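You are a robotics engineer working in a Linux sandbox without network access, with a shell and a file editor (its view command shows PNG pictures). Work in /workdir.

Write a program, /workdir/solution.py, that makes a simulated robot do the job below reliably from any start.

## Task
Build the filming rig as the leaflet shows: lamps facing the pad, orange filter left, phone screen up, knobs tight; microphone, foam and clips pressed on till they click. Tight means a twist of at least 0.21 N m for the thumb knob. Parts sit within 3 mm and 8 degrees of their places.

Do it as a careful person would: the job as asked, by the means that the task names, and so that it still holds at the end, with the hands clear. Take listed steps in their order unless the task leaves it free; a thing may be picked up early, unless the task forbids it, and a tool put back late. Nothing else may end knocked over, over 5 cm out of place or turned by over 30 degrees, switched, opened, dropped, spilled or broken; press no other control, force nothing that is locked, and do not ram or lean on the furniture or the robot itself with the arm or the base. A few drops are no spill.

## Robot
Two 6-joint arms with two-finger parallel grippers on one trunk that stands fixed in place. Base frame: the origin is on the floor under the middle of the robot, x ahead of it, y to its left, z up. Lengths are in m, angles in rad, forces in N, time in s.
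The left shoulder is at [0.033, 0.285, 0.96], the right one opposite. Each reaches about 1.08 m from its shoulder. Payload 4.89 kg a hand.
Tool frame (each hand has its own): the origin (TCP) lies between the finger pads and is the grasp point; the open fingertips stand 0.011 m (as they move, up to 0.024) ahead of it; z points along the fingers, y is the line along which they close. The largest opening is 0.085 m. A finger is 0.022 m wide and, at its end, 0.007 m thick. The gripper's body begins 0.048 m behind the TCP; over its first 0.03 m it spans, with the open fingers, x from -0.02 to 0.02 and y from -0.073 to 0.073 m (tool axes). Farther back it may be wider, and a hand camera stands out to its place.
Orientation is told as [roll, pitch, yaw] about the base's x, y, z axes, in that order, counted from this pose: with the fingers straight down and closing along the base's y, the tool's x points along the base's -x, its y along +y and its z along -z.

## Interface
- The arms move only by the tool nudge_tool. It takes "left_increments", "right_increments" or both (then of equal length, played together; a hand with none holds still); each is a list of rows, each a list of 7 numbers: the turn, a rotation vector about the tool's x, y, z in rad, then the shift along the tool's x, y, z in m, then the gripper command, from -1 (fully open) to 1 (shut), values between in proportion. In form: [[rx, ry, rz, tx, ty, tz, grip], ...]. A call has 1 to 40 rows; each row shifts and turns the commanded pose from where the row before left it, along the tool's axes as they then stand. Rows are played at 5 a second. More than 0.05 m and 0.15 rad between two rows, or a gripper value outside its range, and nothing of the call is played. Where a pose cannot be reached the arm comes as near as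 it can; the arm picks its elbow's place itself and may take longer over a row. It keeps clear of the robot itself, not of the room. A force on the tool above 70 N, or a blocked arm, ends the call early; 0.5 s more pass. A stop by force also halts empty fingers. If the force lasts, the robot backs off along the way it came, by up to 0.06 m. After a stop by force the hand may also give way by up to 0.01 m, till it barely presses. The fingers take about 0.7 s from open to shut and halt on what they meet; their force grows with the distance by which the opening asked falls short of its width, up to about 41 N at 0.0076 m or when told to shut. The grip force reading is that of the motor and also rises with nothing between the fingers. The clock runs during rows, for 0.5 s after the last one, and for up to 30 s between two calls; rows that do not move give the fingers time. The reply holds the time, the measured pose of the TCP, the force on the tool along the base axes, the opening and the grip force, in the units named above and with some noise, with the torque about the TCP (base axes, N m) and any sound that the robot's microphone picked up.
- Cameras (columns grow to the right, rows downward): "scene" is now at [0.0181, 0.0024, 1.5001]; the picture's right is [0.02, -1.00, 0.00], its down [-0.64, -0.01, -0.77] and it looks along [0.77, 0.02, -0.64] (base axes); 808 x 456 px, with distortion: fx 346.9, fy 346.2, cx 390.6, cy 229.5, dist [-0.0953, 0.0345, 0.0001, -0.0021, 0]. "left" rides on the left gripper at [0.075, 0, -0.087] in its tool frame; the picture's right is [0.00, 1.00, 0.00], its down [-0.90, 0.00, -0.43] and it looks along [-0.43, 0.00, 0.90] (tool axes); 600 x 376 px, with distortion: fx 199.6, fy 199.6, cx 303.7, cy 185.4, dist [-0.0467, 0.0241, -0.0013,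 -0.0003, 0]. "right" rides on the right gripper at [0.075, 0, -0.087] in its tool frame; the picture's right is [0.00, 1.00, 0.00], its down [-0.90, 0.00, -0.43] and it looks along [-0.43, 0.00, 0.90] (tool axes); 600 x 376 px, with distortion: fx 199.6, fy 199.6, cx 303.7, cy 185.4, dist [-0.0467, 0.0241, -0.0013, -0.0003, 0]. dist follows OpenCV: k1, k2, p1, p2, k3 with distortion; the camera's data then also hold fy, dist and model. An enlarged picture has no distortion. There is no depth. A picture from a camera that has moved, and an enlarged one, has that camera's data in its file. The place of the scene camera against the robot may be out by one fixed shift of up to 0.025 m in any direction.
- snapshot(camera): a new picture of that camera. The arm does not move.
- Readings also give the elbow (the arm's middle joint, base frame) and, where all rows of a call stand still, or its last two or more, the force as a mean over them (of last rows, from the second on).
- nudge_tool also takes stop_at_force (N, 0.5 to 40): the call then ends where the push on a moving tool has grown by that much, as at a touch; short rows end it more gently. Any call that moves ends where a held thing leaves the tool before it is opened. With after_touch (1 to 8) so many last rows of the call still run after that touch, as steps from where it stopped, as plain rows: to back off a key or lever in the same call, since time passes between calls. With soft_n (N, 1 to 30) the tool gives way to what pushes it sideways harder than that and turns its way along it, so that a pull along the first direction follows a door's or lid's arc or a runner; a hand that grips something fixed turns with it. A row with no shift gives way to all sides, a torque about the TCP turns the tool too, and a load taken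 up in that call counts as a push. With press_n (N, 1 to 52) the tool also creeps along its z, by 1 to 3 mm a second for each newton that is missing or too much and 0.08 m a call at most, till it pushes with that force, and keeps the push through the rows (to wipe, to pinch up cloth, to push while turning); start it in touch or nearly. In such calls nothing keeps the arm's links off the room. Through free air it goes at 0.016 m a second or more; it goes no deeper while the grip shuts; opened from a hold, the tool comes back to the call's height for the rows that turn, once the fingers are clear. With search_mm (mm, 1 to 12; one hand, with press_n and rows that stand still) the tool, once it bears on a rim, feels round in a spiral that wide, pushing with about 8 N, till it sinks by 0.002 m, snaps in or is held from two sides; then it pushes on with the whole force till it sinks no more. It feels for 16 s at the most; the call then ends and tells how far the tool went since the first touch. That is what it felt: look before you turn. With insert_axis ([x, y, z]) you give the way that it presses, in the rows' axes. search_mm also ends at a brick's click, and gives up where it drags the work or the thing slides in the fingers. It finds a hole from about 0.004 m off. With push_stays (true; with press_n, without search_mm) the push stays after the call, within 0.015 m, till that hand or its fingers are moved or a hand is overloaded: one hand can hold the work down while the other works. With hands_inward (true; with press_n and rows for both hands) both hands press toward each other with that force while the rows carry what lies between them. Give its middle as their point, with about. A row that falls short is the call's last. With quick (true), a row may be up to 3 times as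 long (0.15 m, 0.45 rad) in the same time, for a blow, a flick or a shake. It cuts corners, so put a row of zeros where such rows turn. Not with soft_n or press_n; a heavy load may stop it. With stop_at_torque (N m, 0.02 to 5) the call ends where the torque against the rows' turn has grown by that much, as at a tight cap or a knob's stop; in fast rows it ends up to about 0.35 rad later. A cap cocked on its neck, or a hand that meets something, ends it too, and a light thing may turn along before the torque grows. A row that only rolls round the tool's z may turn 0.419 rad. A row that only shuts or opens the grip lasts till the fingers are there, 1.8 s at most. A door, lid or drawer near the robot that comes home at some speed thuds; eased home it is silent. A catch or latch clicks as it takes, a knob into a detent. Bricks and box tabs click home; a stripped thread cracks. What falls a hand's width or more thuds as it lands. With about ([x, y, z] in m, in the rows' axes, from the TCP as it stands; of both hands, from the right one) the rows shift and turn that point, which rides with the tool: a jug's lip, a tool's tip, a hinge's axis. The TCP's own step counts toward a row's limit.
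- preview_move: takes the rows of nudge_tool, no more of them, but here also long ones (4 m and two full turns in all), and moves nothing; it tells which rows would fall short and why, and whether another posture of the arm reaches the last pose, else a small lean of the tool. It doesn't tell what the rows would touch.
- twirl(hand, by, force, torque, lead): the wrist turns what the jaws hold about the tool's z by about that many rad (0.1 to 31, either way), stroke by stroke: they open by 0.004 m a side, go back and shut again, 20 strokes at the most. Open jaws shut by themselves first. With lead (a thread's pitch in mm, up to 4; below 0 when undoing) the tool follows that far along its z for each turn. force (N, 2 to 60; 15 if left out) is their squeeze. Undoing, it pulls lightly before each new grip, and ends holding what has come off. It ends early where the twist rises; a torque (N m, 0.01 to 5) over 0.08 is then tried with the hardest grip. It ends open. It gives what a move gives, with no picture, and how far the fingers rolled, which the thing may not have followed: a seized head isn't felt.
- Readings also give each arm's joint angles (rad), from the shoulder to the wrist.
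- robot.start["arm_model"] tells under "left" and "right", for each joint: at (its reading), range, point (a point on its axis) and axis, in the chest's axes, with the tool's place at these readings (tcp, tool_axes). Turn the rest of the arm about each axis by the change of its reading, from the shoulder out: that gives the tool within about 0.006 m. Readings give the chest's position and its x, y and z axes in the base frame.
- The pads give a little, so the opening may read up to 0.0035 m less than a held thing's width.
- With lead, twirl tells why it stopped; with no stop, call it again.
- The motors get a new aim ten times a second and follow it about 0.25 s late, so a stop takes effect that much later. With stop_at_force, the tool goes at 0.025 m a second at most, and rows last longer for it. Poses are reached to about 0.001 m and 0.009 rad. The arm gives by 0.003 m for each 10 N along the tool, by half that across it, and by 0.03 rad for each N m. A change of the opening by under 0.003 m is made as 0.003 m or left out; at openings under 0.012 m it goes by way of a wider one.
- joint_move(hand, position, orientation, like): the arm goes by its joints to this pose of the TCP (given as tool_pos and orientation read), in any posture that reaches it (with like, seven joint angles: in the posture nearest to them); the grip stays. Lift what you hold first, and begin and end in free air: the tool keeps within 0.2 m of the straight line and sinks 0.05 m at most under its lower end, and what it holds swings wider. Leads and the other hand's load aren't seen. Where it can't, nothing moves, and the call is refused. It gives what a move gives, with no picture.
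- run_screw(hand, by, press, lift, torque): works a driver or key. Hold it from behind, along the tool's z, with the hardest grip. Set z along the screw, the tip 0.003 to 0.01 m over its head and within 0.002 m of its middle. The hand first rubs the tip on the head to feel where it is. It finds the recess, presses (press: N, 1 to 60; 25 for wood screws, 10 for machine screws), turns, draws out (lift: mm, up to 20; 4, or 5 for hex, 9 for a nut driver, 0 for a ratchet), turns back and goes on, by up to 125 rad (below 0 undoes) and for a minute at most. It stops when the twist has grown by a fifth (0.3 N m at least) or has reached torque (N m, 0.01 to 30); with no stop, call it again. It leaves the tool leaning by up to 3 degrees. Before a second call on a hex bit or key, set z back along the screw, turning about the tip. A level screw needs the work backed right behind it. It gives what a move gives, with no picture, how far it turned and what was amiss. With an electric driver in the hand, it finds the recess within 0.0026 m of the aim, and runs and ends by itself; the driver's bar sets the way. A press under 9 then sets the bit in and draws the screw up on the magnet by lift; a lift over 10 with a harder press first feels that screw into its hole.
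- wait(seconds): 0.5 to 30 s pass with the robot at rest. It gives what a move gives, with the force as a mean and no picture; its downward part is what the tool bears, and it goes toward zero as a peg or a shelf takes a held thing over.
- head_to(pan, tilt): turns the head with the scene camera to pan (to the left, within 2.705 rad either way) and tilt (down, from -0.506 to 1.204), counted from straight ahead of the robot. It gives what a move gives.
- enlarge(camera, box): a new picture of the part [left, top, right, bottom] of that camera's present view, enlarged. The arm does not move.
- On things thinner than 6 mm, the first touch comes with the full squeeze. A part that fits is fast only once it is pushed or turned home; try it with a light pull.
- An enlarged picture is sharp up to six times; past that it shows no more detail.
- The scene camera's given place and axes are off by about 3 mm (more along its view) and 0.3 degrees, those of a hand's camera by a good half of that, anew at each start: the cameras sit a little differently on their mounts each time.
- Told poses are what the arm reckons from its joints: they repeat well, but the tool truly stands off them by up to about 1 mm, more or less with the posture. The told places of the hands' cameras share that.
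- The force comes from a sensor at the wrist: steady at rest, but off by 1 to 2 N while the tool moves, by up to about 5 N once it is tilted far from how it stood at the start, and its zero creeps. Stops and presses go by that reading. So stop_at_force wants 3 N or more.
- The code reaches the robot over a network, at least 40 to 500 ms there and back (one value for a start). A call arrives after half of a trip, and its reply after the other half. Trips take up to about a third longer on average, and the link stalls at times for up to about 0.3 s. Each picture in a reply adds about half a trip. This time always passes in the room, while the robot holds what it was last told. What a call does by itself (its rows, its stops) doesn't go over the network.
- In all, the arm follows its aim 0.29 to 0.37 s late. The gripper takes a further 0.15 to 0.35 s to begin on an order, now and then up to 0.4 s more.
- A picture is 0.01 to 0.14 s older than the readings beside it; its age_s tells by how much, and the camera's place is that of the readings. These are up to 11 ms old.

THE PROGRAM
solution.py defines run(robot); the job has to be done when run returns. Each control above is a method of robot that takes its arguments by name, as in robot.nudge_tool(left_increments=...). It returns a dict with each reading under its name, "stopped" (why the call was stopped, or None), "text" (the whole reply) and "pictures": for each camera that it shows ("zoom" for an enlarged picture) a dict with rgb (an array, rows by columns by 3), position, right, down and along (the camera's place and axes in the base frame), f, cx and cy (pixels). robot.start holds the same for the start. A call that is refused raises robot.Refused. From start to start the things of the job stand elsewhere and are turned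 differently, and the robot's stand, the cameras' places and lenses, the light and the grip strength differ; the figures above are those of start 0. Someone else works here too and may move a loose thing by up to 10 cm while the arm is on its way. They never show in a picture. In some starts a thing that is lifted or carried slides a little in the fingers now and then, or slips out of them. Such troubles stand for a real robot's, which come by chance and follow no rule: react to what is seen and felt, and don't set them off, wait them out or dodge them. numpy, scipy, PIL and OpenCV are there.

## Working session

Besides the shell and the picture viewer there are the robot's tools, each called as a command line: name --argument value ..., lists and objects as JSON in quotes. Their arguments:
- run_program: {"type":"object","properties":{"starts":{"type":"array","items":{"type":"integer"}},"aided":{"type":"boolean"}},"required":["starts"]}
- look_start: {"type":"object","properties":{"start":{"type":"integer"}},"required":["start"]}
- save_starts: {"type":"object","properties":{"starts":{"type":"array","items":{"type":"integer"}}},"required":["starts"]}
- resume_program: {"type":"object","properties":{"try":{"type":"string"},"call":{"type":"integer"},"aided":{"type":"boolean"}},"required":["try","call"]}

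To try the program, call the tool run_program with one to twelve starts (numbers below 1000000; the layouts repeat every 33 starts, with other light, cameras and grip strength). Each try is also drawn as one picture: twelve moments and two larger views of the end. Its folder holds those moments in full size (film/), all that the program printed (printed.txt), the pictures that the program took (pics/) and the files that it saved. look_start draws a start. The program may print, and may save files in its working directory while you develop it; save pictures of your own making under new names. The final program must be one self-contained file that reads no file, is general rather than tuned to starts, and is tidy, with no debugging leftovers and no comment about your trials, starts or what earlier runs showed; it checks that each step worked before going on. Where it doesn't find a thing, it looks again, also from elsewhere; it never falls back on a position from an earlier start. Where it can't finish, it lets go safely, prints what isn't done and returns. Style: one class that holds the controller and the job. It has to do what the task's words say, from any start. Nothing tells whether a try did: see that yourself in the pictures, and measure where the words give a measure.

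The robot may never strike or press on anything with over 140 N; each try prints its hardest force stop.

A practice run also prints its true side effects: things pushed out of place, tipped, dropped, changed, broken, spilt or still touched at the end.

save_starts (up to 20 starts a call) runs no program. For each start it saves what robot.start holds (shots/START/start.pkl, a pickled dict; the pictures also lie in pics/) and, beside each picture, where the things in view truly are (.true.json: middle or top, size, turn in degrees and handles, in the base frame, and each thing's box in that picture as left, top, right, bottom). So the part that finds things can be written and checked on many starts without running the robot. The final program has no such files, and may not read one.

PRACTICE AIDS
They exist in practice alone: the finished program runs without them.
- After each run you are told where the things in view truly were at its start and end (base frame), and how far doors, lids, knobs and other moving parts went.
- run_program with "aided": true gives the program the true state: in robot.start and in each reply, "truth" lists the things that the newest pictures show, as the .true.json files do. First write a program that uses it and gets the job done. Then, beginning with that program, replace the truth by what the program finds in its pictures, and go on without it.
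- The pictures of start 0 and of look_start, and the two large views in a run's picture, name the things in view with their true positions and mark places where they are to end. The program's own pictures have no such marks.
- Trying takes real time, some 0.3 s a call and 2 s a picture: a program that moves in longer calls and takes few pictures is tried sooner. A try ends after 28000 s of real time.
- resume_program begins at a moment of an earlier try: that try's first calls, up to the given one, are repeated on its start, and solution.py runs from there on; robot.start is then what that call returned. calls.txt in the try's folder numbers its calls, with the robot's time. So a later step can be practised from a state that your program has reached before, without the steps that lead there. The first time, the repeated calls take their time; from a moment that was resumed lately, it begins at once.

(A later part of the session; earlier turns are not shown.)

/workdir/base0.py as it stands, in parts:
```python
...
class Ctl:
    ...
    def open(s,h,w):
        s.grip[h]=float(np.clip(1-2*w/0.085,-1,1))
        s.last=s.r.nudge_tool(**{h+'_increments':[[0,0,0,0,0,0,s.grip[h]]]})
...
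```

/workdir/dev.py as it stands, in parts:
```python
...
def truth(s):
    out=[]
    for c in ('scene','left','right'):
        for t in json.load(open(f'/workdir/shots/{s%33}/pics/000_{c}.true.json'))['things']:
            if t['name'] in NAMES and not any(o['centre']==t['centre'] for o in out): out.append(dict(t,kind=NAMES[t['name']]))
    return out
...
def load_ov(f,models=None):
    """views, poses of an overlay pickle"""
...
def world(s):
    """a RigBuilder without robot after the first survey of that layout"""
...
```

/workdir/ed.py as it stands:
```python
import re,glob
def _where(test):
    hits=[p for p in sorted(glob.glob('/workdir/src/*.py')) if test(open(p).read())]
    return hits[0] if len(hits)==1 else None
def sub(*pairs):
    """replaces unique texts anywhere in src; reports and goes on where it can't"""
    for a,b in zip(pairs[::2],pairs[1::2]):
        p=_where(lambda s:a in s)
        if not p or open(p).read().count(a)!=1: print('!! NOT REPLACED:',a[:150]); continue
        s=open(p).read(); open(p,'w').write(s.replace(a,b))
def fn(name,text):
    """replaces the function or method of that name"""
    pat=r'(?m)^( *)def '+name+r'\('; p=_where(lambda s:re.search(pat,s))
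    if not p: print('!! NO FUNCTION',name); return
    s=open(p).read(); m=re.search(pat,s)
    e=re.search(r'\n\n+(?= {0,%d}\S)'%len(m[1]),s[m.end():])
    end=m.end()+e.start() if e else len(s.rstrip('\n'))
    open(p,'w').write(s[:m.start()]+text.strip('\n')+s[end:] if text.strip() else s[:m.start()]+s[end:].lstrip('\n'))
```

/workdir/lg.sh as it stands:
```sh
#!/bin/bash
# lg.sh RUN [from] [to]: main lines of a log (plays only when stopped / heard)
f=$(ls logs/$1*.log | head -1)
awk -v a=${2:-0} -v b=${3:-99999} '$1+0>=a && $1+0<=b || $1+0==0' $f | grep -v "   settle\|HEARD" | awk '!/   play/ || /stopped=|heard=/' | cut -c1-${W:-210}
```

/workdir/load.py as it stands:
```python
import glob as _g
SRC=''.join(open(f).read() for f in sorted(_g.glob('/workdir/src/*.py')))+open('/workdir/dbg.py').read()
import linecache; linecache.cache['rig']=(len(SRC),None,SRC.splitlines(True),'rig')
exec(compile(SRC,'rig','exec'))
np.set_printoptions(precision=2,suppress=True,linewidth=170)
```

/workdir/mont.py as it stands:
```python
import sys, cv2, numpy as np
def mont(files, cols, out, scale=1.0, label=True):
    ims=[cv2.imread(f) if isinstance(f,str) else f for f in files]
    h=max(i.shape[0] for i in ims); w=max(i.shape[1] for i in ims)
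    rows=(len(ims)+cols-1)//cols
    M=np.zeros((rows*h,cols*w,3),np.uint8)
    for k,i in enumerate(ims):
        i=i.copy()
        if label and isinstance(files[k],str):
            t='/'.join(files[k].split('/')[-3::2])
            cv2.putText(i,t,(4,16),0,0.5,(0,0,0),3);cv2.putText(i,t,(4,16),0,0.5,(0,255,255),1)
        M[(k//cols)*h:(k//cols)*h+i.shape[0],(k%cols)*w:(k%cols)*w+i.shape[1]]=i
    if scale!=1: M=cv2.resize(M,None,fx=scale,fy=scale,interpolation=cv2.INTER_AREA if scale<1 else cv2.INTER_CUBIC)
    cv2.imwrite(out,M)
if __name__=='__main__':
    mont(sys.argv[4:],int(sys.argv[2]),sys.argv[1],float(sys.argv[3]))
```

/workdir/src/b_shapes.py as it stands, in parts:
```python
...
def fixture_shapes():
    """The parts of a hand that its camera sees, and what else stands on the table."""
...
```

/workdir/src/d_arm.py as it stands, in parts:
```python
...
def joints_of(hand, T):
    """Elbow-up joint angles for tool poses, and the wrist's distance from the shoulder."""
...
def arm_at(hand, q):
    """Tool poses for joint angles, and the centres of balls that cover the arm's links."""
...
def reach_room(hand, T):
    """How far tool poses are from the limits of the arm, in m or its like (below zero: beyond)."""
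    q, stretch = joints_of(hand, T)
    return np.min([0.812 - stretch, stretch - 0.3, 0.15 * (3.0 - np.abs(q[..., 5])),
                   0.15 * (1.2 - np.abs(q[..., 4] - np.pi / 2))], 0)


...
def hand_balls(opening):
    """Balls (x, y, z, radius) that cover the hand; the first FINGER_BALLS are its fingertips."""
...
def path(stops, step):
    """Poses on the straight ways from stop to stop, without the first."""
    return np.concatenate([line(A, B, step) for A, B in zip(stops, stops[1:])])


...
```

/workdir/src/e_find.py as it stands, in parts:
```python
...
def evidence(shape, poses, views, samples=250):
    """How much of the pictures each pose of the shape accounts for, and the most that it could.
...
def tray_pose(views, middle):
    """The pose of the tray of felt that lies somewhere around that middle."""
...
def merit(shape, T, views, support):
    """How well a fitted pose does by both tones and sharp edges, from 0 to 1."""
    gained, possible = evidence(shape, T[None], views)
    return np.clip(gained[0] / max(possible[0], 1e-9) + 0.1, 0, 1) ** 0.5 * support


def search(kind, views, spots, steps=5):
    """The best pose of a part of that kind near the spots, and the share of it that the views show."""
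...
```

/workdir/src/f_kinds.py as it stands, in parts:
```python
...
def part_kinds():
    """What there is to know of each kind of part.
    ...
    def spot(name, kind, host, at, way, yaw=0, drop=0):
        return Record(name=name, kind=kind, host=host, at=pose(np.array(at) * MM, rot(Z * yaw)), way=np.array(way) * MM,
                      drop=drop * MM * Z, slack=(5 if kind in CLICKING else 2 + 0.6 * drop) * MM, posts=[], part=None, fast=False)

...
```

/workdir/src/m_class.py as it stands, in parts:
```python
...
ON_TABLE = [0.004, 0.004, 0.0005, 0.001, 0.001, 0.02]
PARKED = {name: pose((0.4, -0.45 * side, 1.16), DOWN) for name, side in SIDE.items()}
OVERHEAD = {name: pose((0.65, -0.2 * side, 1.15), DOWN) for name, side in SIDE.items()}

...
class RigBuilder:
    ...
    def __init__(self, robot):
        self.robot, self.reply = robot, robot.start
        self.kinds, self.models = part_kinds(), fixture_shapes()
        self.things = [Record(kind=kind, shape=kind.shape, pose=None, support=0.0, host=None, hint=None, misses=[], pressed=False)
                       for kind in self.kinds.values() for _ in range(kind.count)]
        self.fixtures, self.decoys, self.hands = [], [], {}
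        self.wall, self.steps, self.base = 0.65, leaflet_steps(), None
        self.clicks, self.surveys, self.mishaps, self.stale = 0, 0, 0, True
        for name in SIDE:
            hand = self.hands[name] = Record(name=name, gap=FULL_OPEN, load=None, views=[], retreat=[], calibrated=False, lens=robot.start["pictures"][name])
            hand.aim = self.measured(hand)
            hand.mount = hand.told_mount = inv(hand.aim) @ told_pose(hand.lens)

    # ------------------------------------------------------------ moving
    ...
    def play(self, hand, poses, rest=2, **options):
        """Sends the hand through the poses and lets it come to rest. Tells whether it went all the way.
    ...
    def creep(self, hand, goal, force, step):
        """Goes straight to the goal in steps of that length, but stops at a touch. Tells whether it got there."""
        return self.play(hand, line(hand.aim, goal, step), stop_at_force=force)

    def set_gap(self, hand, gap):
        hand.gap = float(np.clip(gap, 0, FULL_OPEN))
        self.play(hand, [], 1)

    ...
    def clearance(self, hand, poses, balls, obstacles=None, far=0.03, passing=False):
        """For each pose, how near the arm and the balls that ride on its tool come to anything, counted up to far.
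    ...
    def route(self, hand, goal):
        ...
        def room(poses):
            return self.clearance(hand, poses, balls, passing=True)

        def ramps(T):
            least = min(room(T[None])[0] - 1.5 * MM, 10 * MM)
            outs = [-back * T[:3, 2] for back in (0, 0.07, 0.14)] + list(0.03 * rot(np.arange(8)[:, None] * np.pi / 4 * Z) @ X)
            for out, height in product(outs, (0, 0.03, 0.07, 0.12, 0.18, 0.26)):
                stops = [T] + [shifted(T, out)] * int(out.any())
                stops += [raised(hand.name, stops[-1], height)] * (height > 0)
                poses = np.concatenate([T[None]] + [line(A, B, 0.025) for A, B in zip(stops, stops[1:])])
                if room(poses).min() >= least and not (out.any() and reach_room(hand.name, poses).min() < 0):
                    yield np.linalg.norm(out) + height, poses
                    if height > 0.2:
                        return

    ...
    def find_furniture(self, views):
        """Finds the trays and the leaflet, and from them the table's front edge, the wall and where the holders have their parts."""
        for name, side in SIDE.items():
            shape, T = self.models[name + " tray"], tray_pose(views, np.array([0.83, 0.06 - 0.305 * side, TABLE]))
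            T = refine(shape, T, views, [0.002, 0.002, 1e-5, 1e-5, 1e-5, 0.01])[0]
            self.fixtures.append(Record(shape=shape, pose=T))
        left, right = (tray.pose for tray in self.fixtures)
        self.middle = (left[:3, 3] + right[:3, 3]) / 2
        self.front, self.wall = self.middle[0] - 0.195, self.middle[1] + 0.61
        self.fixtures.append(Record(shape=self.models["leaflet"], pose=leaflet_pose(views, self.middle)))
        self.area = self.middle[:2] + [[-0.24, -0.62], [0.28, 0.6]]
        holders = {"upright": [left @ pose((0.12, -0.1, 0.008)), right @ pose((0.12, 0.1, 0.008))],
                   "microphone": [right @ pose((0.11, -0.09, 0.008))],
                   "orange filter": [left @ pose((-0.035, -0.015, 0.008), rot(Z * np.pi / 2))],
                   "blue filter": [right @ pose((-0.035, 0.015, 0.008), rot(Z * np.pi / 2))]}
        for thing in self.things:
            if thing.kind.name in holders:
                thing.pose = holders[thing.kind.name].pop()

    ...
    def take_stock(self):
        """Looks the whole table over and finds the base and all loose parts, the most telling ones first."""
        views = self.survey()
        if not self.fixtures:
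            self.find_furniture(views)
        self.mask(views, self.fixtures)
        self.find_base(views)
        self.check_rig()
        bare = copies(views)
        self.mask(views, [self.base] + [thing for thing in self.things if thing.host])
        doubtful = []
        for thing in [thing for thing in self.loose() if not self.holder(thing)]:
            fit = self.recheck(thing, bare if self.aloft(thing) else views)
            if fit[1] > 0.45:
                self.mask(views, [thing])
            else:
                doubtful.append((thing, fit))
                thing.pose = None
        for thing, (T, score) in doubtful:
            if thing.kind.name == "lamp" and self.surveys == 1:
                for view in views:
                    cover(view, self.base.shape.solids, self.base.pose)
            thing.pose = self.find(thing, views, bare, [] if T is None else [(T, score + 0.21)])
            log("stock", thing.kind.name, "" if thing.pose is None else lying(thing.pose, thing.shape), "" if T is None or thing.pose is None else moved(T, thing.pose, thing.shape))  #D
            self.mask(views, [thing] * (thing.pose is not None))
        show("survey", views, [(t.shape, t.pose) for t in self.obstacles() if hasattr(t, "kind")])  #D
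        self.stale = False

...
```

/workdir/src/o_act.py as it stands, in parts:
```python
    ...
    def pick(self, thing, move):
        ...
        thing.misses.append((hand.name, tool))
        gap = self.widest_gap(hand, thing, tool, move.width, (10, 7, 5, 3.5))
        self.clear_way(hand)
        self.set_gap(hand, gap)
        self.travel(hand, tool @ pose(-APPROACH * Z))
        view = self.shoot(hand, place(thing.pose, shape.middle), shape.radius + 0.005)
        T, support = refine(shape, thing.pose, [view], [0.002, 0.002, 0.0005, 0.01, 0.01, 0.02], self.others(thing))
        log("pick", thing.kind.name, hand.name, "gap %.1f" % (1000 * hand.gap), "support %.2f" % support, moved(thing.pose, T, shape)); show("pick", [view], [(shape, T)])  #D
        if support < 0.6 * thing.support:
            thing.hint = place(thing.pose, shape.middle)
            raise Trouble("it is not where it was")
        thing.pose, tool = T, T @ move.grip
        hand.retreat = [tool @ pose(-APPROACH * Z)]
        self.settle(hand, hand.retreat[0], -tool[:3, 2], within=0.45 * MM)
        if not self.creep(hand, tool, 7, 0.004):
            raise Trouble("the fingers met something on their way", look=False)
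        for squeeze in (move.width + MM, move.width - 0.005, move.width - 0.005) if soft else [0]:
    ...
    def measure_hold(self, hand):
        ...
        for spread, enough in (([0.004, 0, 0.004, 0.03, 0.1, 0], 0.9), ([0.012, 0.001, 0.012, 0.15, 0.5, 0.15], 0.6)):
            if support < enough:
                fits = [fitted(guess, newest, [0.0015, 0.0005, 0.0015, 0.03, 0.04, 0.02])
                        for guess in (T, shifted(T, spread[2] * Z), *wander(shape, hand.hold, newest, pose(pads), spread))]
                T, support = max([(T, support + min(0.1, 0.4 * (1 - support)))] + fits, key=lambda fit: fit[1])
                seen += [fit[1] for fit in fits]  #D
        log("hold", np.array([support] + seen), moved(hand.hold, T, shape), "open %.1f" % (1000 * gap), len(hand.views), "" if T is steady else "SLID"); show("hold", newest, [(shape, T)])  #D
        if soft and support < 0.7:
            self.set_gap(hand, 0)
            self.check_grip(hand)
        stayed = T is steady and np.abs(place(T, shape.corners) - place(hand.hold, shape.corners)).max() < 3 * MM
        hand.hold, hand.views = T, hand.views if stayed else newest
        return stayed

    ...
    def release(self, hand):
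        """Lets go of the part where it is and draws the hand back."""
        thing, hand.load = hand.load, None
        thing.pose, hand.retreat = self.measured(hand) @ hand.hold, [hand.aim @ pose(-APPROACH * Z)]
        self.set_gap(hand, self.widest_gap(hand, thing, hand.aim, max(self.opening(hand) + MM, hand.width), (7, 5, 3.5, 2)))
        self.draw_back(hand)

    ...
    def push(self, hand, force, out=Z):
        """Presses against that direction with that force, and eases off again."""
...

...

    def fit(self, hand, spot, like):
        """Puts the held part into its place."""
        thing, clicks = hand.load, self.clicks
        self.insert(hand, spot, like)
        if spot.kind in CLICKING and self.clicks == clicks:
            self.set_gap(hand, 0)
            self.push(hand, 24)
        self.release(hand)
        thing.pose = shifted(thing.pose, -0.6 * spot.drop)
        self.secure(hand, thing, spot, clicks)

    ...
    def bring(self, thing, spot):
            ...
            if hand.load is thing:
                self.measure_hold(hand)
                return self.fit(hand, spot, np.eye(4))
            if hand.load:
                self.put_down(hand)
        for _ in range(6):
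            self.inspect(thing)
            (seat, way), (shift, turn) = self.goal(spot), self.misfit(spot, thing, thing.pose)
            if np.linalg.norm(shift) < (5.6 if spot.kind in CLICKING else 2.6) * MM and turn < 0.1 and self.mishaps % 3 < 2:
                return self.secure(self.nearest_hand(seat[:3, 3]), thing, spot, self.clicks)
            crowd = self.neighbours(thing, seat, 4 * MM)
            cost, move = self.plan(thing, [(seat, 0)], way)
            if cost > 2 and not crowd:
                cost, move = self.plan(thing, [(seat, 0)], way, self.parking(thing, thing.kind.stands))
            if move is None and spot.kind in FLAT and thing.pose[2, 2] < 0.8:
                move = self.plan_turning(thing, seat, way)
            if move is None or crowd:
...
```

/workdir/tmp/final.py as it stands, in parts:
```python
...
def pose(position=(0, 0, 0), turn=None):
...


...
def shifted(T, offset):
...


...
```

```bash
cd /workdir; cat src/b_shapes.py; cat dev.py
```

```text
# Places on the base, whose x runs to the rig's right and y to its back.
PAD_AT, RING_AT, SHOE_AT, SOCKET_AT = (0, -10), (55, 64.3), (85, -50), (110, 30)


def part_shapes():
    """The parts, each with z up as it stands in the rig and its origin under its middle."""
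    sides = (-1, 1)
    base = [box(both(134.8), both(84.9), (0, 8), "slate", 2), lathe([(11, 8), (11, 25)], "slate", RING_AT)]
    base_marks = [disc(7.8, 25, Z, "slate", RING_AT), disc(6.4, 23.6, Z, "hole", RING_AT)]
    for s in sides:
        shoe, socket = SHOE_AT[0] * s, SOCKET_AT[0] * s
        base += [box(span(29.85 * s, 33.85 * s), (-69.9, 49.9), (8, 12), "slate"),
                 box(both(29.85), span(PAD_AT[1] + 56.1 * s, PAD_AT[1] + 59.9 * s), (8, 12), "slate"),
                 box((socket - 15.85, socket + 15.85), (14.15, 45.85), (8, 39.5), "slate", 3),
                 box((shoe - 13.55, shoe + 13.55), (-39.8, -36.7), (8, 14.7), "steel")]
        base_marks.append(panel((socket - 10.3, socket + 10.3), (19.7, 40.3), 39, Z, "hole"))
        for t in sides:
            base += [box(span(shoe + 10.5 * t, shoe + 13.55 * t), (-62.2, -39.8), (8, 12.5), "steel"),
                     box(span(shoe + 6.75 * t, shoe + 13.55 * t), (-59.2, -39.8), (12.5, 14.7), "steel")]

    lamp = [box((-16, 10), both(19.85), (9.2, 49), "dark", 2), box(both(6), both(6), (3.1, 9.2), "dark"),
            box(both(10), both(10), (0, 3.1), "steel", 2), box((10, 16.3), both(19.85), (9.2, 12), "dark")]
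    lamp += [box((10, 16.3), span(18.1 * s, 19.85 * s), (12, 49), "dark") for s in sides]
    lamp += [box((14.3, 16.3), span(15.1 * s, 18.1 * s), (12, 46), "dark") for s in sides]
    lamp_marks = [panel((-12.1, 0.05), both(14), 49, Z, "hole"), panel(10, both(15.2), (14.7, 46.3), X, "white")]

    bridge = [box(span(56 * s, 65 * s), both(31.4), (0, 7.5), "red") for s in sides]
    for s in sides:
        bridge += [box(span(65 * s, 124.4 * s), both(13), (0, 7.5), "red", 3),
                   box(both(56), span(21 * s, 31.4 * s), (0, 7.5), "red"),
                   box(span(63.2 * s, 65.9 * s), both(31.4), (7.5, 12.3), "red")]
        for t in sides:
            bridge += [box(span(18.1 * s, 63.2 * s), span(28.7 * t, 31.4 * t), (7.5, 12.3), "red"),
                       box(span(31 * s, 49 * s), span(31.4 * t, 35.9 * t), (0, 3.3), "red")]
    bridge_marks = [disc(4.6, z, n, "hole", (SOCKET_AT[0] * s, 0)) for s in sides for z, n in ((7.5, Z), (0, -Z))]

    def gel(tone):
        return make_shape([box(both(1.55), both(17.45), (0, 42.6), tone), box(both(1.55), both(17.45), (42.6, 52), "black")])

    return {
        "base": make_shape(base, base_marks, 3),
        "pad": make_shape([box(both(29.1), both(55.2), (0, 13), "white", 2.5, True)],
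                          [panel(both(27), span(a * s, b * s), 13, Z, "red")
                           for s in sides for a, b in ((30.1, 31.8), (35, 40.9), (44, 45.9))], 3),
        "microphone": make_shape([lathe([(5, 0), (6, 1), (6, 15)], "steel"), lathe([(8.9, 15), (8.9, 70)], "black"),
                                  lathe([(7.1, 70), (7.1, 85.8), (5.4, 87.6)], "steel")]),
        "foam": make_shape([lathe([(15, 0), (15, 24), (12, 30), (6, 34)], "red")], [disc(9, 0, -Z, "red"), disc(7.2, 1.5, -Z, "hole")]),
        "lamp": make_shape(lamp, lamp_marks),
        "battery": make_shape([box(both(5.4), both(13.35), (0, 31.2), "white"),
                               box(both(5.4), both(13.35), (31.2, 37.8), "green")]),
        "orange filter": gel("orange"),
        "blue filter": gel("blue"),
        "upright": make_shape([box(both(9.85), both(9.85), (0, 149.7), "steel"),
                               lathe([(4, 149.7), (4, 170.6), (3, 171.6)], "steel")], pitch=3),
        "bridge": make_shape(bridge, bridge_marks, 3),
        "knob": make_shape([lathe([(8, 0), (8, 6.5)], "dark"), lathe([(15.9, 6.5), (15.9, 18.5)], "dark")],
                           [disc(4.2, 18.5, Z, "hole")]),
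        "phone": make_shape([box(both(62.5), both(28), (0, 9), "steel", 2.5, True)],
                            [panel(both(59.8), both(25.6), 9, Z, "black")], 3),
        "clip": make_shape([box(both(8), both(35.5), (14.2, 18), "yellow")]
                           + [box(both(8), span(32.3 * s, 35.5 * s), (0, 14.2), "yellow") for s in sides]),
    }


def fixture_shapes():
    """The parts of a hand that its camera sees, and what else stands on the table."""
    outline = [(s * (5.95 + 5 * np.cos(a)), 6 + 5 * np.sin(a)) for s in (-1, 1) for a in np.radians([0, 30, 60, 90])]
    outline += [(-10.95, -26.35), (10.95, -26.35)]
    tips = [(np.array([(x, s * y, z) for x, z in outline for y in ys]) * MM, tone)
            for s in (-1, 1) for ys, tone in (((42.6, 44.1), "black"), ((44.1, 49.2), "steel"))]

    def stand(x, y, length, width, height):
        return box((x - length / 2, x + length / 2), (y - width / 2, y + width / 2), (8, 8 + height), "brass")

    def tray(side, stands):
        stands += [stand(120, 100 * side, 33, 33, 16), stand(-35, 15 * side, 45, 15, 12)]
        return make_shape([box(both(155), both(140), (0, 8), "brass")] + stands, [panel(both(150), both(135), 8, Z, "felt")], 5)

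    wedge = np.array([(x, y, z) for x, z in ((0, 0), (60, 129), (125, 269), (200, 0)) for y in range(-300, 301, 100)]) * MM
    finger = [(np.array([(x, y, z - 11) for x, z in outline for y in (0, 7)]) * MM, "black"),
              box(both(7.5), (7, 14), (-45, -8), "black"), box(both(19.5), (1, 30), (-75, -38), "black")]
    return {"finger": make_shape(finger, pitch=5), "palm": make_shape([box(both(20), both(38), (-130, -48), "black")], pitch=10),
            "arm": make_shape([box((-110, 400), both(110), (-450, 40), "black")], pitch=50),
            "fingertips": make_shape(tips, pitch=1), "leaflet": make_shape([(wedge, "white")], pitch=10),
            "left tray": tray(-1, [stand(x, 100, 12, 18, 10) for x in (-95, 95)]),
            "right tray": tray(1, [stand(110, -90, 26, 26, 14)] + [stand(x, -90, 12, 36, 8) for x in (-90, -10)])}
import sys; sys.path.insert(0,'/workdir')
import load
from load import *
import pickle,glob,json,time
from mont import mont
NAMES={'rig base':'base','linen stage pad':'pad','shoe lamp':'lamp','lamp battery':'battery','orange lamp filter':'orange filter','blue lamp filter':'blue filter','rig upright':'upright','phone bridge':'bridge','phone':'phone','microphone':'microphone','foam windshield':'foam','thumb knob':'knob','phone clip':'clip'}
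def truth(s):
    out=[]
    for c in ('scene','left','right'):
        for t in json.load(open(f'/workdir/shots/{s%33}/pics/000_{c}.true.json'))['things']:
            if t['name'] in NAMES and not any(o['centre']==t['centre'] for o in out): out.append(dict(t,kind=NAMES[t['name']]))
    return out
def view_of(v,cam=None):
    w=make_view(dict(rgb=v['rgb'],f=v['f'],cx=v['centre'][0]+.5,cy=v['centre'][1]+.5),v['pose'] if cam is None else cam); w.tool=v['tool']; return w
def overlay(view,things,scale=1,labels=()):
    im=cv2.resize(view.rgb[...,::-1],None,fx=scale,fy=scale,interpolation=cv2.INTER_CUBIC)
    for sh,T in things:
        i=visible_edges(sh,T,view)
        for u,v in (project(view,place(T,sh.edge[i]))[0]+.5)*scale-.5: cv2.circle(im,(int(u*8),int(v*8)),5,(0,255,0),-1,cv2.LINE_AA,3)
    return im
_tips=None
def survey_of(s):
    global _tips
    _tips=_tips or fixture_shapes()['fingertips']
    d=pickle.load(open(f'/workdir/data/s{s}.pkl','rb')); M={}
    for h in SIDE:
        v=view_of(d[h]['pics'][0]); T,_=refine(_tips,v.tool,[v],[.003]*3+[.004]*3,reaches=(5,4,3,2,1.2,.7,.4)); M[h]=inv(T)@v.pose
    V=[]
    for i,v in enumerate(d['survey']):
        h='right' if i<9 else 'left'; w=view_of(v,v['tool']@M[h]); w.hand=h; V.append(w)
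    return V
STARTS=sorted(int(f.split('/s')[-1][:-4]) for f in glob.glob('/workdir/data/s*.pkl'))
def ortho(V,z,x0=.55,x1=1.1,y0=-.62,y1=.72,res=.001):
    xs=np.arange(x1,x0,-res); ys=np.arange(y1,y0,-res)
    P=np.stack(np.broadcast_arrays(xs[:,None],ys[None],z),-1); best=np.full(P.shape[:2],-1.); im=np.zeros(P.shape,np.uint8)
    for v in V:
        px=project(v,P)[0]; q=-unit(P-v.pose[:3,3])[...,2]*in_frame(v,px); m=q>np.maximum(best,0)
        im[m]=cv2.remap(v.rgb[...,::-1].copy(),px.astype(np.float32),None,cv2.INTER_LINEAR)[m]; best[m]=q[m]
    return im
def toneview(v):
    col={'red':(0,0,255),'orange':(0,128,255),'yellow':(0,255,255),'green':(0,255,0),'blue':(255,0,0),'white':(255,255,255),'dark':(160,0,160),'hole':(0,0,0)}
    im=np.full(v.rgb.shape,110.)
    for t,c in col.items():
        a=np.clip(v.tones[...,TONES.index(t)]/50,0,1)[...,None]; im=im*(1-a)+a*np.array(c)
    return im.astype(np.uint8)
def grainview(v):
    g=v.grain; h=np.dstack([(np.arctan2(g[...,1],g[...,0])+np.pi)*90/np.pi,np.full(g.shape[:2],255),np.linalg.norm(g,axis=2)*255]).astype(np.uint8); return cv2.cvtColor(h,cv2.COLOR_HSV2BGR)

def load_ov(f,models=None):
    """views, poses of an overlay pickle"""
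    import pickle,cv2,load
    vs,Ts=pickle.load(open(f,'rb')); out=[]
    for v in vs:
        bl=[] if models is None else [(models[n],T) for n,T in zip(('finger','finger','palm'),v['blockers'])]
        w=load.make_view(dict(rgb=cv2.imdecode(v['rgb'],1),f=v['f'],cx=v['centre'][0]+.5,cy=v['centre'][1]+.5),v['pose'],bl); w.tool=v['tool']; out.append(w)
    return out,Ts

_K=[]
def builder(run,call=None):
    """a RigBuilder without robot, from a checkpoint"""
    if not _K: _K.extend([part_kinds(),fixture_shapes()])
    d=glob.glob(f'/workdir/runs/{run}*/ck')[0]; n=sorted(int(f[:-4]) for f in os.listdir(d))
    b=RigBuilder.__new__(RigBuilder); b.kinds,b.models=_K
    restore(b,f'{d}/{n[-1] if call is None else max(k for k in n if k<=call)}.pkl'); return b

def world(s):
    """a RigBuilder without robot after the first survey of that layout"""
    if not _K: _K.extend([part_kinds(),fixture_shapes()])
    d=pickle.load(open(f'/workdir/data/w{s}.pkl','rb')); b=RigBuilder.__new__(RigBuilder); b.kinds,b.models=_K
    b.things=[Record(kind=k,shape=k.shape,pose=None,support=0.0,host=None,hint=None,misses=[],pressed=False) for k in b.kinds.values() for _ in range(k.count)]
    for t,T in zip(b.things,d.pop('poses')): t.pose=T
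    b.fixtures=[Record(shape=b.models[n],pose=T) for n,T in zip(('left tray','right tray','leaflet'),d.pop('fix'))]; vars(b).update(d)
    b.steps=leaflet_steps(); b.base=b.steps[0][0].part=b.things[0]; b.steps[0][0].fast=True; b.decoys=[]; b.mishaps=0
    b.hands={n:Record(name=n,gap=FULL_OPEN,load=None,aim=PARKED[n]) for n in SIDE}; b.opening=lambda h:h.gap
    return b
_builder=builder
def builder(run,call=None):
    b=_builder(run,call); b.opening=lambda h:h.gap
    for st,new in zip(b.steps,leaflet_steps()):
        for a,c in zip(st,new): vars(a).update({k:v for k,v in vars(c).items() if k not in('host','part','posts','fast')})
    return b
```

```bash
cd /workdir; grep -n "PLAN left clip\|PLAN right clip" logs/027_start8.log | head; n=$(grep -m1 "PLAN .* clip" logs/027_start8.log | awk '{print $1}'); W=200 ./lg.sh 027_start8 $n $((n+90)) | grep -v "settle\|   play .* {} " | head -70
```

```text
951: 715  1843 PLAN left clip 0.63 left True tilt [5.25 0.17] w 71.00
1039: 782  1995 PLAN left clip 0.45 left True tilt [0.15 0.25] w 71.00
1160: 884  2256 PLAN right clip 0.42 right True tilt [0.54 0.35] w 71.00
   0     0 ==== checkpoint base real 13 cpu 6 MB 187
 715  1843 inspect clip support 0.95 of [0.92 0.95] [0.86 0.86] d [ 0.1 -0.4 -3.2] r [-2.9  4.4  0.3] at [845. 306. 754.] up [-0.09  0.    1.  ] low 744.1
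 715  1843 PLAN left clip 0.63 left True tilt [5.25 0.17] w 71.00
 718  1848 pick clip left gap 85.0 support 0.71 d [0.2 0.2 0. ] r [ 0.  -0.1  0. ]
 725  1862 hold [0.91 0.61 0.6  0.6  0.89 0.91 0.83] d [-1.4 -0.1 -1.9] r [-0.  -6.   0.2] open 70.8 1 SLID
 729  1875   peek spread 0.37
 729  1875 host bridge 2 support 0.95 d [2.81 0.64 0.83] r [-0.1  -0.04  0.05] lean [-0.2   0.15]
 731  1877 hold [0.98 0.98] d [ 0.8  0.1 -1. ] r [-0.   0.1 -0.1] open 70.8 4 
 733  1884    play left 23 {'stop_at_force': 6} miss [0.1 0.  7.3] [ 0.2 -0.1  0.1] F [-1.1 -1.3  1.7] open 70.8 stopped=stopped in row 20 (left hand): FORCE
 733  1884 IN short -0.7 off [-0.2  0.  -0.7] r [-0.1  0.2  0.1] F [-1.1 -1.3  1.7]
 735  1888    play left 19 {'stop_at_force': 24} miss [ 0.8 -0.2 15.1] [ 0.2 -0.3  0.1] F [-1.9 -1.4 -0.6] open 71.6 stopped=stopped in row 16 (left hand): FORCE
 735  1888 PUSHED 24 [-1.9 -1.4 -0.6]
 741  1900    play left 26 {'stop_at_force': 5} miss [-0.2  0.2 17.8] [-0.  -0.2  0.2] F [-0.8 -1.5  2.2] open 0.0 stopped=stopped in row 14 (left hand): FORCE
 742  1904    play left 22 {'stop_at_force': 28} miss [ 0.4 -0.2 19.7] [-0.2 -0.1  0.2] F [-1.  -1.7  3.6] open 0.0 stopped=stopped in row 18 (left hand): FORCE
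 742  1904 PUSHED 28 [-1.  -1.7  3.6]
 743  1906 PRESSED left clip 2.93
 747  1914    play left 26 {'stop_at_force': 5} miss [ 0.1 -0.6 15.7] [ 0.2 -0.   0.2] F [-0.3 -1.7  2. ] open 0.0 stopped=stopped in row 15 (left hand): FORCE
 748  1918    play left 26 {'stop_at_force': 34} miss [ 0.4 -0.2 23.8] [ 0.2 -0.1  0.2] F [-0.3 -2.1  4.1] open 0.0 stopped=stopped in row 21 (left hand): FORCE
 748  1918 PUSHED 34 [-0.3 -2.1  4.1]
 749  1920 PRESSED left clip 0.71
 753  1928    play left 26 {'stop_at_force': 5} miss [-0.4  0.2 15.7] [ 0.1 -0.1  0.1] F [-0.4 -1.6  2.1] open 0.0 stopped=stopped in row 15 (left hand): FORCE
 754  1933    play left 31 {'stop_at_force': 40} miss [ 1.2 -0.4 27.5] [-0.2 -0.2  0.1] F [-0.9 -1.5  4.8] open 0.0 stopped=stopped in row 25 (left hand): FORCE
 754  1933 PUSHED 40 [-0.9 -1.5  4.8]
 755  1934 PRESSED left clip 0.21
 756  1936 TROUBLE it gives no click
 756  1936 ==== checkpoint clip real 1143 cpu 159 MB 373
 760  1944 inspect clip support 0.99 of [0.99] [0.9] d [ 2.9  2.  -0.6] r [-0.3  0.1  0.1] at [793. 149. 912.] up [-0.    0.01  1.  ] low 903.1
 763  1951    play left 26 {'stop_at_force': 5} miss [ 0.4 -0.1 16.1] [-0.  -0.  -0.1] F [-0.2 -1.5  2. ] open 0.0 stopped=stopped in row 15 (left hand): FORCE
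 764  1955    play left 22 {'stop_at_force': 28} miss [ 0.5 -0.4 19.6] [-0.2 -0.4 -0.1] F [-0.3 -1.4  4.3] open 0.0 stopped=stopped in row 18 (left hand): FORCE
 764  1955 PUSHED 28 [-0.3 -1.4  4.3]
 765  1957 PRESSED left clip 1.05
 769  1965    play left 25 {'stop_at_force': 5} miss [ 0.4  0.  15.5] [ 0.2  0.2 -0.1] F [-0.6 -1.8  2.3] open 0.0 stopped=stopped in row 15 (left hand): FORCE
 770  1969    play left 26 {'stop_at_force': 34} miss [ 0.4 -0.3 23.8] [-0.1 -0.2 -0.1] F [-0.4 -1.3  4.3] open 0.0 stopped=stopped in row 21 (left hand): FORCE
 770  1969 PUSHED 34 [-0.4 -1.3  4.3]
 771  1971 PRESSED left clip 0.51
 775  1979    play left 26 {'stop_at_force': 5} miss [ 0.4 -0.3 15.5] [-0.1  0.2 -0.1] F [ 0.  -1.6  2. ] open 0.0 stopped=stopped in row 15 (left hand): FORCE
 776  1984    play left 31 {'stop_at_force': 40} miss [ 1.2 -0.1 28.1] [-0.4 -0.2 -0.1] F [-0.2 -1.3  4. ] open 0.0 stopped=stopped in row 25 (left hand): FORCE
 776  1984 PUSHED 40 [-0.2 -1.3  4. ]
 777  1986 PRESSED left clip 0.61
 778  1987 TROUBLE it gives no click
 778  1987 ==== checkpoint clip real 1172 cpu 161 MB 373
 782  1995 inspect clip support 0.96 of [0.96] [0.88] d [ 0.9 -0.3 -0.5] r [0.3 0.3 0.1] at [794. 149. 913.] up [-0.  0.  1.] low 903.5
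 782  1995 PLAN left clip 0.45 left True tilt [0.15 0.25] w 71.00
 785  1999 pick clip left gap 85.0 support 1.00 d [-0.5 -0.1 -0.1] r [-0.1  0.  -0.1]
 790  2010 hold [0.98 0.98] d [-1.6  0.1 -1.2] r [ 0.   0.1 -0. ] open 70.8 1 
 794  2017   peek spread 0.35
 794  2017 host bridge 2 support 0.94 d [ 0.14  0.19 -0.44] r [-0.08 -0.06  0.02] lean [-0.26  0.23]
 796  2019 hold [0.98 0.98] d [-0.2  0.   0.2] r [ 0.1 -0.1  0.1] open 70.8 4 
 802  2032    play left 23 {'stop_at_force': 6} miss [ 0.2  0.3 10.5] [-0.2  0.   0.1] F [ 0.  -1.5  1.7] open 70.8 stopped=stopped in row 17 (left hand): FORCE
 802  2032 IN short 2.4 off [-0.3 -0.1  2.4] r [ 0.1 -0.1  0. ] F [ 0.  -1.5  1.7]
 804  2037    play left 19 {'stop_at_force': 24} miss [ 0.7 -0.1 15.1] [ 0.  -0.1  0.1] F [-0.3 -1.6  3.9] open 70.8 stopped=stopped in row 16 (left hand): FORCE
 804  2037 PUSHED 24 [-0.3 -1.6  3.9]
```

```bash
cd /workdir; export OMP_NUM_THREADS=1 PYTHONPATH=.:$PYTHONPATH
cat > tmp/pm.py <<'E'
from dev import *
import re
K,M=part_kinds(),fixture_shapes()
rows=[]
for f in sorted(glob.glob('runs/02[5-7]_*/ov/*_pick*.pkl')):
    run=f.split('/')[1]; n=int(os.path.basename(f)[:4])
    try: L=[l for l in open(f'logs/{run}.log') if re.match(r'\s*%d\s+\d+ pick '%n,l)]
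    except OSError: continue
    if not L: continue
    name=re.search(r'pick (.*?) (left|right) gap',L[0])[1]; sup=float(re.search(r'support (\S+)',L[0])[1])
    vs,Ts=load_ov(f,M); sh=K[name].shape
    g,p=evidence(sh,Ts[0][None],vs)
    rows.append((merit(sh,Ts[0],vs,sup),sup,g[0]/p[0],name,run,n))
rows.sort()
for r in rows[:30]: print('%.2f %.2f %.2f'%r[:3],*r[3:])
print(len(rows))
E
python tmp/pm.py
```

```text
0.00 0.67 -0.32 lamp 027_start16 138
0.46 0.70 0.34 phone 026_start12 968
0.57 0.93 0.28 upright 026_start5 336
0.59 0.78 0.46 upright 027_start9 355
0.61 0.71 0.63 clip 027_start8 718
0.61 0.87 0.39 upright 026_start5 362
0.63 0.93 0.35 upright 027_start14 355
0.63 0.97 0.32 bridge 025_start29 516
0.64 0.91 0.39 phone 026_start12 46
0.64 0.75 0.63 phone 027_start14 718
0.65 0.93 0.39 upright 026_start1 361
0.66 0.93 0.40 upright 027_start16 434
0.66 0.94 0.39 upright 026_start1 330
0.67 0.92 0.42 upright 027_start8 364
0.67 0.76 0.68 phone 026_start5 794
0.67 0.85 0.53 upright 027_start10 333
0.68 0.83 0.56 clip 027_start6 774
0.68 0.92 0.44 upright 026_start2 317
0.68 0.95 0.41 upright 027_start8 393
0.68 0.92 0.45 upright 027_start6 374
0.68 0.93 0.44 upright 027_start10 305
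0.69 0.76 0.71 phone 026_start4 649
0.69 0.93 0.45 upright 026_start4 319
0.69 0.97 0.41 microphone 026_start1 69
0.70 0.80 0.66 pad 027_start45 45
0.70 0.88 0.53 upright 026_start2 345
0.70 0.94 0.46 upright 026_start12 376
0.71 0.79 0.70 bridge 026_start1 394
0.71 1.00 0.40 blue filter 027_start9 295
0.71 0.78 0.74 clip 027_start14 787
216
```

```bash
cd /workdir; grep -n "recheck\|shares\|stock" logs/027_start14.log | head -60 | cut -c1-200; grep -h "recheck orange\|recheck blue" logs/02[67]*.log | awk '$1<60' | cut -c1-120
```

```text
24:  38    86   recheck orange filter 0.83 0.37 d [0.6 0.6 0.1] r [-0.2  0.1  0.1]
25:  38    86   recheck blue filter 0.66 0.32 d [ 0.9 -1.2 -0. ] r [ 0.2 -0.  -0.7]
26:  38    86   recheck upright 0.76 0.41 d [ 1.  -1.5  0. ] r [ 0.5  0.4 -0. ]
27:  38    86   recheck upright 0.95 0.65 d [0.6 0.5 0. ] r [0.  0.4 0.1]
28:  38    86   recheck microphone 0.82 0.55 d [ 0.7 -1.5 -0. ] r [ 0.2  0.3 -0. ]
29:  38    86   shares [0.82] [0.82]
30:  38    86 stock bridge at [876. 439. 762.] up [0.05 0.02 1.  ] low 748.7 
31:  38    86   shares [0.66] [0.66]
32:  38    86 stock phone at [ 780. -336.  768.] up [-0.    0.15  0.99] low 759.6 
33:  38    86   shares [0.96] [0.96]
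34:  38    86 stock pad at [929. 360. 755.] up [ 0. -0.  1.] low 748.5 
35:  38    86   shares [0.58 0.65] [0.58 0.65]
36:  38    86 stock orange filter at [684. 292. 774.] up [0. 0. 1.] low 748.0 d [-120.7  -53.2    0. ] r [  0.   -0.  -90.4]
37:  38    86   shares [0.53 0.36] [0.53 0.36]
38:  38    86 stock blue filter at [ 791. -229.  774.] up [ 0. -0.  1.] low 748.0 d [0. 0. 0.] r [0. 0. 0.]
39:  38    86   shares [0.62] [0.62]
40:  38    86 stock upright at [ 946. -143.  834.] up [0. 0. 1.] low 748.0 d [0. 0. 0.] r [0. 0. 0.]
41:  38    86   shares [0.86] [0.86]
42:  38    86 stock clip at [ 725. -222.  763.] up [-0.  0.  1.] low 753.8 
43:  38    86   shares [0.66] [0.66]
44:  38    86 stock clip at [668. 256. 756.] up [1. 0. 0.] low 748.0 
45:  38    86   shares [1.1] [1.1]
46:  38    86 stock foam at [ 940. -190.  765.] up [-0.  0.  1.] low 748.1 
47:  38    86   shares [1.01] [1.01]
48:  38    86 stock battery at [658. 351. 745.] up [ 1.  0. -0.] low 740.0 
49:  38    86   shares [0.83] [0.83]
50:  38    86 stock battery at [ 894. -416.  745.] up [ 1. -0.  0.] low 740.1 
51:  38    86   shares [0.65] [0.65]
52:  38    86 stock lamp at [736. 290. 773.] up [0. 0. 1.] low 748.1 
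53:  38    86   shares [0.49] [0.49]
54:  38    86 stock lamp at [ 679. -202.  772.] up [-0.  0.  1.] low 748.0 
55:  38    86   shares [0.95] [0.95]
56:  38    86 stock knob at [ 825. -151.  757.] up [-0. -0.  1.] low 748.1 
57:  38    86   shares [0.73] [0.73]
58:  38    86 stock knob at [874. 273. 757.] up [0. 0. 1.] low 748.0 
365: 294   733   recheck bridge 0.90 0.82 d [-0.   0.2 -0.1] r [ 0.2  0.  -0. ]
366: 294   733   recheck phone 0.71 0.57 d [ 0.9  0.9 -0. ] r [ 0.2 -0.3 -0.1]
367: 294   733   recheck blue filter 0.70 0.36 d [ 1.1 -1.1 -0. ] r [ 0.4  0.1 -0.1]
368: 294   733   recheck upright 0.91 0.61 d [ 1.1 -1.7  0. ] r [-0.2  0.1 -0.6]
369: 294   733   recheck upright 0.93 0.64 d [0.5 0.4 0. ] r [0.  0.2 0.2]
370: 294   733   recheck clip 0.82 0.77 d [ 0.9 -0.1  0.1] r [ 0.2 -0.1  0.4]
371: 294   733   recheck clip 0.64 0.37 d [ 0.6 -1.6  0. ] r [0.1 0.5 0.2]
372: 294   733   recheck knob 0.86 0.73 d [0.1 0.9 0.1] r [-0.1 -0.   0. ]
373: 294   733   recheck knob 0.79 0.63 d [0.1 0.  0. ] r [ 0.  0. -0.]
374: 294   733   recheck orange filter 0.56 0.00 d [ 1.1 -0.8  0. ] r [0.1 0.2 0.1]
375: 294   733   shares [0.41 0.18 0.  ] [ 0.41 -0.82  0.  ]
376: 294   733 stock orange filter at [806. 346. 774.] up [-0.  0.  1.] low 748.1 
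377: 294   733   shares [0.57 0.39] [0.57 0.39]
378: 294   733 stock blue filter at [ 791. -229.  774.] up [ 0. -0.  1.] low 748.0 d [0. 0. 0.] r [0. 0. 0.]
379: 294   733   shares [0.58 0.47] [0.58 0.47]
380: 294   733 stock clip at [668. 256. 756.] up [1. 0. 0.] low 748.0 d [0. 0. 0.] r [0. 0. 0.]
  38    90   recheck orange filter 0.88 0.37 d [-0.9  0.5  0.1] r [-0.1 -0.   0. ]
  38    90   recheck blue filter 0.78 0.41 d [ 0.5 -0.1  0.1] r [ 0.2 -0.1 -0.3]
  38    87   recheck orange filter 0.95 0.37 d [-0.1  1.1  0. ] r [-0.1 -0.  -0.3]
  38    87   recheck blue filter 0.66 0.32 d [1.1 1.9 0.1] r [-0.1  0.1 -0.1]
  38    85   recheck orange filter 0.84 0.44 d [ 1.3  4.1 -0.1] r [0.  0.1 0. ]
  38    85   recheck blue filter 0.75 0.43 d [ 3.6 -1.  -0.1] r [ 0.   0.1 -0.3]
  38    91   recheck orange filter 0.92 0.48 d [ 1.1 -0.6 -0.2] r [-0.1  0.  -0.2]
  38    91   recheck blue filter 0.68 0.24 d [-1.4 -0.6 -0. ] r [0.5 0.  0.7]
  38    88   recheck orange filter 0.89 0.44 d [ 0.8 -0.7  0.2] r [-0.1 -0.   0.3]
  38    88   recheck blue filter 0.64 0.21 d [-0.3 -0.8  0. ] r [ 0.4 -0.  -0.2]
  38    93   recheck orange filter 0.92 0.41 d [ 1.3  1.8 -0.1] r [-0.1  0.1  0.3]
  38    93   recheck blue filter 0.77 0.41 d [ 0.3  0.5 -0.1] r [ 0.2  0.2 -0.4]
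  38    86   recheck orange filter 0.83 0.37 d [0.6 0.6 0.1] r [-0.2  0.1  0.1]
  38    86   recheck blue filter 0.66 0.32 d [ 0.9 -1.2 -0. ] r [ 0.2 -0.  -0.7]
  38    89   recheck orange filter 0.90 0.44 d [0.9 1.1 0.2] r [-0.1 -0.1  0.2]
  38    89   recheck blue filter 0.78 0.44 d [ 1.6 -1.1 -0.3] r [0.2 0.1 0.2]
  38    90   recheck orange filter 0.95 0.32 d [-0.   1.3  0. ] r [-0.2  0.  -0. ]
  38    90   recheck blue filter 0.78 0.38 d [ 0.  -0.3  0.1] r [ 0.   0.1 -0.1]
  38    98   recheck orange filter 0.84 0.34 d [ 1.  -0.6  0.1] r [-0.2 -0.  -0.1]
  38    98   recheck blue filter 0.79 0.44 d [-0.4 -0.3  0.1] r [0.1 0.1 0.5]
  38    84   recheck orange filter 0.88 0.46 d [ 0.6 -0.9 -0. ] r [-0.   0.   0.1]
  38    84   recheck blue filter 0.84 0.39 d [-1.6 -1.  -0. ] r [-0.1 -0.1  0.1]
  38    91   recheck orange filter 0.86 0.36 d [-0.8  0.   0. ] r [ 0.2 -0.1  0.1]
  38    91   recheck blue filter 0.73 0.41 d [-1.3  0.3  0.1] r [-0.  -0.2  0.1]
```

```bash
cd /workdir; export OMP_NUM_THREADS=1 PYTHONPATH=.:$PYTHONPATH; cp -r src src_bak_027
cat > tmp/e.py <<'E'
from ed import *
sub('PARKED = {name: pose((0.4, -0.45 * side, 1.16), DOWN)','PARKED = {name: pose((0.4, -0.38 * side, 1.16), DOWN)',
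'''OVERHEAD = {name''','''TRAY_NEAR = {name: np.array([0.83, 0.06 - 0.305 * side, TABLE]) for name, side in SIDE.items()}
OVERHEAD = {name''',
'''tray_pose(views, np.array([0.83, 0.06 - 0.305 * side, TABLE]))''','''tray_pose(views, TRAY_NEAR[name])''',
'''        for name, side in SIDE.items():
            shape, T = self.models[name + " tray"]''','''        for name in SIDE:
            shape, T = self.models[name + " tray"]''',
'''            hand = self.hands[name]
            for row, x in enumerate((0.66, 0.82, 0.98)):''','''            hand = self.hands[name]
            if views and not self.fixtures:
                self.wall = tray_pose(views, TRAY_NEAR["right"])[1, 3] + 0.915
            for row, x in enumerate((0.66, 0.82, 0.98)):''',
'''            outs = [-back * T[:3, 2] for back in (0, 0.07, 0.14)] + list(0.03 * rot(np.arange(8)[:, None] * np.pi / 4 * Z) @ X)
''','''            outs = [-back * T[:3, 2] for back in (0, 0.07, 0.14)]
            outs += [far * rot(way * np.pi / 4 * Z) @ X for far in (0.03, 0.07) for way in range(8)]
''',
'''                if room(poses).min() >= least and not (out.any() and reach_room(hand.name, poses).min() < 0):
''','''                gaps = room(poses)
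                if gaps.min() >= least and gaps[-1] > 0.018 and not (out.any() and reach_room(hand.name, poses).min() < 0):
''',
'''[(T, score + 0.21)])''','''[(T, 0.21 + 1.6 * score)])''',
'''        if support < 0.6 * thing.support:''','''        if support < 0.6 * thing.support or merit(shape, T, [view], support) < 0.25:''',
'''            self.set_gap(hand, 0)
            self.push(hand, 24)
        self.release(hand)''','''            self.click_in(hand, spot)
        self.release(hand)''',
'''    def fit(self, hand, spot, like):''','''    def click_in(self, hand, spot):
        """Presses the held part home. Nothing guides a clip along the bridge, so it is also tried a little to each side."""
        clicks, above, along = self.clicks, shifted(hand.aim, 3 * MM * Z), spot.host.part.pose[:3, 0]
        self.set_gap(hand, 0)
        self.push(hand, 24)
        for aside in (2.2, -2.2, 4.4, -4.4, 0) if spot.kind == "clip" else ():
            if self.clicks == clicks:
                start = shifted(above, aside * MM * along)
                self.play(hand, path([hand.aim, shifted(hand.aim, (above - hand.aim)[2, 3] * Z), start], 0.003), stop_at_force=10)
                self.creep(hand, shifted(start, -0.01 * Z), 6, 1.3 * MM)
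                log("CLIP ASIDE", aside, self.clicks - clicks)  #D
                self.push(hand, 24)

    def fit(self, hand, spot, like):''',
'''(5.6 if spot.kind in CLICKING else 2.6) * MM''','''(5.6 if spot.kind in ("microphone", "foam") else 2.6) * MM''')
E
python tmp/e.py; cat > tmp/t.py <<'E'
from dev import *
for s in range(33):
    try: b=world(s)
    except Exception as e: print(s,e); continue
    r=[round(float(b.clearance(h,PARKED[n][None],hand_balls(.085),passing=True)[0]),3) for n,h in b.hands.items()]
    print(s,round(b.wall,3),round(b.front,3),round(b.fixtures[1].pose[1,3]+.915,3),r,end=' | ')
E
python tmp/t.py
```

```text
0 0.669 0.633 0.672 [0.03, 0.03] | 1 0.645 0.642 0.631 [0.03, 0.03] | 2 0.677 0.587 0.671 [0.03, 0.03] | 3 0.611 0.597 0.623 [0.03, 0.03] | 4 0.72 0.59 0.72 [0.03, 0.03] | 5 [Errno 2] No such file or directory: '/workdir/data/w5.pkl'
6 [Errno 2] No such file or directory: '/workdir/data/w6.pkl'
7 0.627 0.589 0.621 [0.03, 0.03] | 8 [Errno 2] No such file or directory: '/workdir/data/w8.pkl'
9 [Errno 2] No such file or directory: '/workdir/data/w9.pkl'
10 0.67 0.583 0.672 [0.03, 0.03] | 11 0.675 0.586 0.668 [0.03, 0.03] | 12 [Errno 2] No such file or directory: '/workdir/data/w12.pkl'
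13 0.58 0.592 0.584 [0.03, 0.03] | 14 [Errno 2] No such file or directory: '/workdir/data/w14.pkl'
15 0.758 0.589 0.762 [0.03, 0.03] | 16 [Errno 2] No such file or directory: '/workdir/data/w16.pkl'
17 [Errno 2] No such file or directory: '/workdir/data/w17.pkl'
18 [Errno 2] No such file or directory: '/workdir/data/w18.pkl'
19 0.77 0.585 0.769 [0.03, 0.03] | 20 [Errno 2] No such file or directory: '/workdir/data/w20.pkl'
21 0.569 0.589 0.57 [0.021, 0.03] | 22 [Errno 2] No such file or directory: '/workdir/data/w22.pkl'
23 0.67 0.585 0.67 [0.03, 0.03] | 24 [Errno 2] No such file or directory: '/workdir/data/w24.pkl'
25 [Errno 2] No such file or directory: '/workdir/data/w25.pkl'
26 0.768 0.687 0.766 [0.03, 0.03] | 27 [Errno 2] No such file or directory: '/workdir/data/w27.pkl'
28 [Errno 2] No such file or directory: '/workdir/data/w28.pkl'
29 0.665 0.588 0.66 [0.03, 0.03] | 30 [Errno 2] No such file or directory: '/workdir/data/w30.pkl'
31 [Errno 2] No such file or directory: '/workdir/data/w31.pkl'
32 [Errno 2] No such file or directory: '/workdir/data/w32.pkl'
```

```bash
cd /workdir; export OMP_NUM_THREADS=1 PYTHONPATH=.:$PYTHONPATH
cat > tmp/t.py <<'E'
from dev import *
o=[]
for s in range(33):
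    u=[t['centre'] for t in truth(s) if t['kind']=='upright']
    if len(u)==2: o.append((round((u[0][1]+u[1][1])/2+.61,3),round((u[0][0]+u[1][0])/2-.12,3),s))
print(sorted(o),len(o))
b=world(21); h=b.hands['left']
for y in (.38,.36,.34):
    for x in (.4,.35,.45):
        T=pose((x,y,1.16),DOWN); print(x,y,b.clearance(h,T[None],hand_balls(.085),passing=True,far=.1), arm_at('left',joints_of('left',T[None])[0])[1][0,:,1].max())
E
python tmp/t.py
```

```text
[(0.567, 0.784, 21), (0.57, 0.78, 22), (0.575, 0.789, 13), (0.605, 0.843, 12), (0.611, 0.793, 3), (0.616, 0.842, 32), (0.62, 0.797, 30), (0.621, 0.779, 16), (0.63, 0.787, 7), (0.634, 0.833, 1), (0.665, 0.783, 20), (0.666, 0.834, 14), (0.668, 0.83, 0), (0.669, 0.783, 6), (0.67, 0.78, 10), (0.67, 0.78, 23), (0.67, 0.78, 27), (0.67, 0.781, 28), (0.672, 0.793, 25), (0.673, 0.784, 29), (0.675, 0.783, 2), (0.675, 0.789, 17), (0.678, 0.783, 11), (0.68, 0.785, 9), (0.714, 0.781, 8), (0.715, 0.782, 24), (0.723, 0.789, 4), (0.732, 0.829, 5), (0.764, 0.785, 15), (0.77, 0.78, 19), (0.77, 0.83, 18), (0.77, 0.88, 26), (0.783, 0.834, 31)] 33
0.4 0.38 [0.02] 0.5092597457290556
0.35 0.38 [0.03] 0.5015042072133429
0.45 0.38 [0.02] 0.5146249212210667
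0.4 0.36 [0.03] 0.49770041422186106
0.35 0.36 [0.04] 0.4920099002606106
0.45 0.36 [0.03] 0.5016662145949149
0.4 0.34 [0.05] 0.4856427159948471
0.35 0.34 [0.05] 0.4818409583224259
0.45 0.34 [0.04] 0.4883237047353669
```

```bash
cd /workdir; export OMP_NUM_THREADS=1 PYTHONPATH=.:$PYTHONPATH
sed -i 's/pose((0.4, -0.38 \* side, 1.16)/pose((0.4, -0.365 * side, 1.16)/' src/m_class.py; python -c "import load; print(load.PARKED['left'][:3,3])"; cat solution.py; ls
```

```text
[0.4  0.36 1.16]
import os
os.environ['OMP_NUM_THREADS']=os.environ['OPENBLAS_NUM_THREADS']='1'
import sys; sys.path.insert(0,'/workdir')
from load import run
__pycache__
base0.py
build.py
caltest.py
data
dbg.py
dev.py
devsolution.py
ed.py
findtest.py
lg.sh
load.py
logs
measure.py
mont.py
padfit.py
pics
plantest.py
runs
shots
showfit.py
sm.py
solution.py
src
src_bak_017
src_bak_019
src_bak_020
src_bak_021
src_bak_022
src_bak_024
src_bak_026
src_bak_027
start0
tmp
tones.py
tri.py
util.py
```

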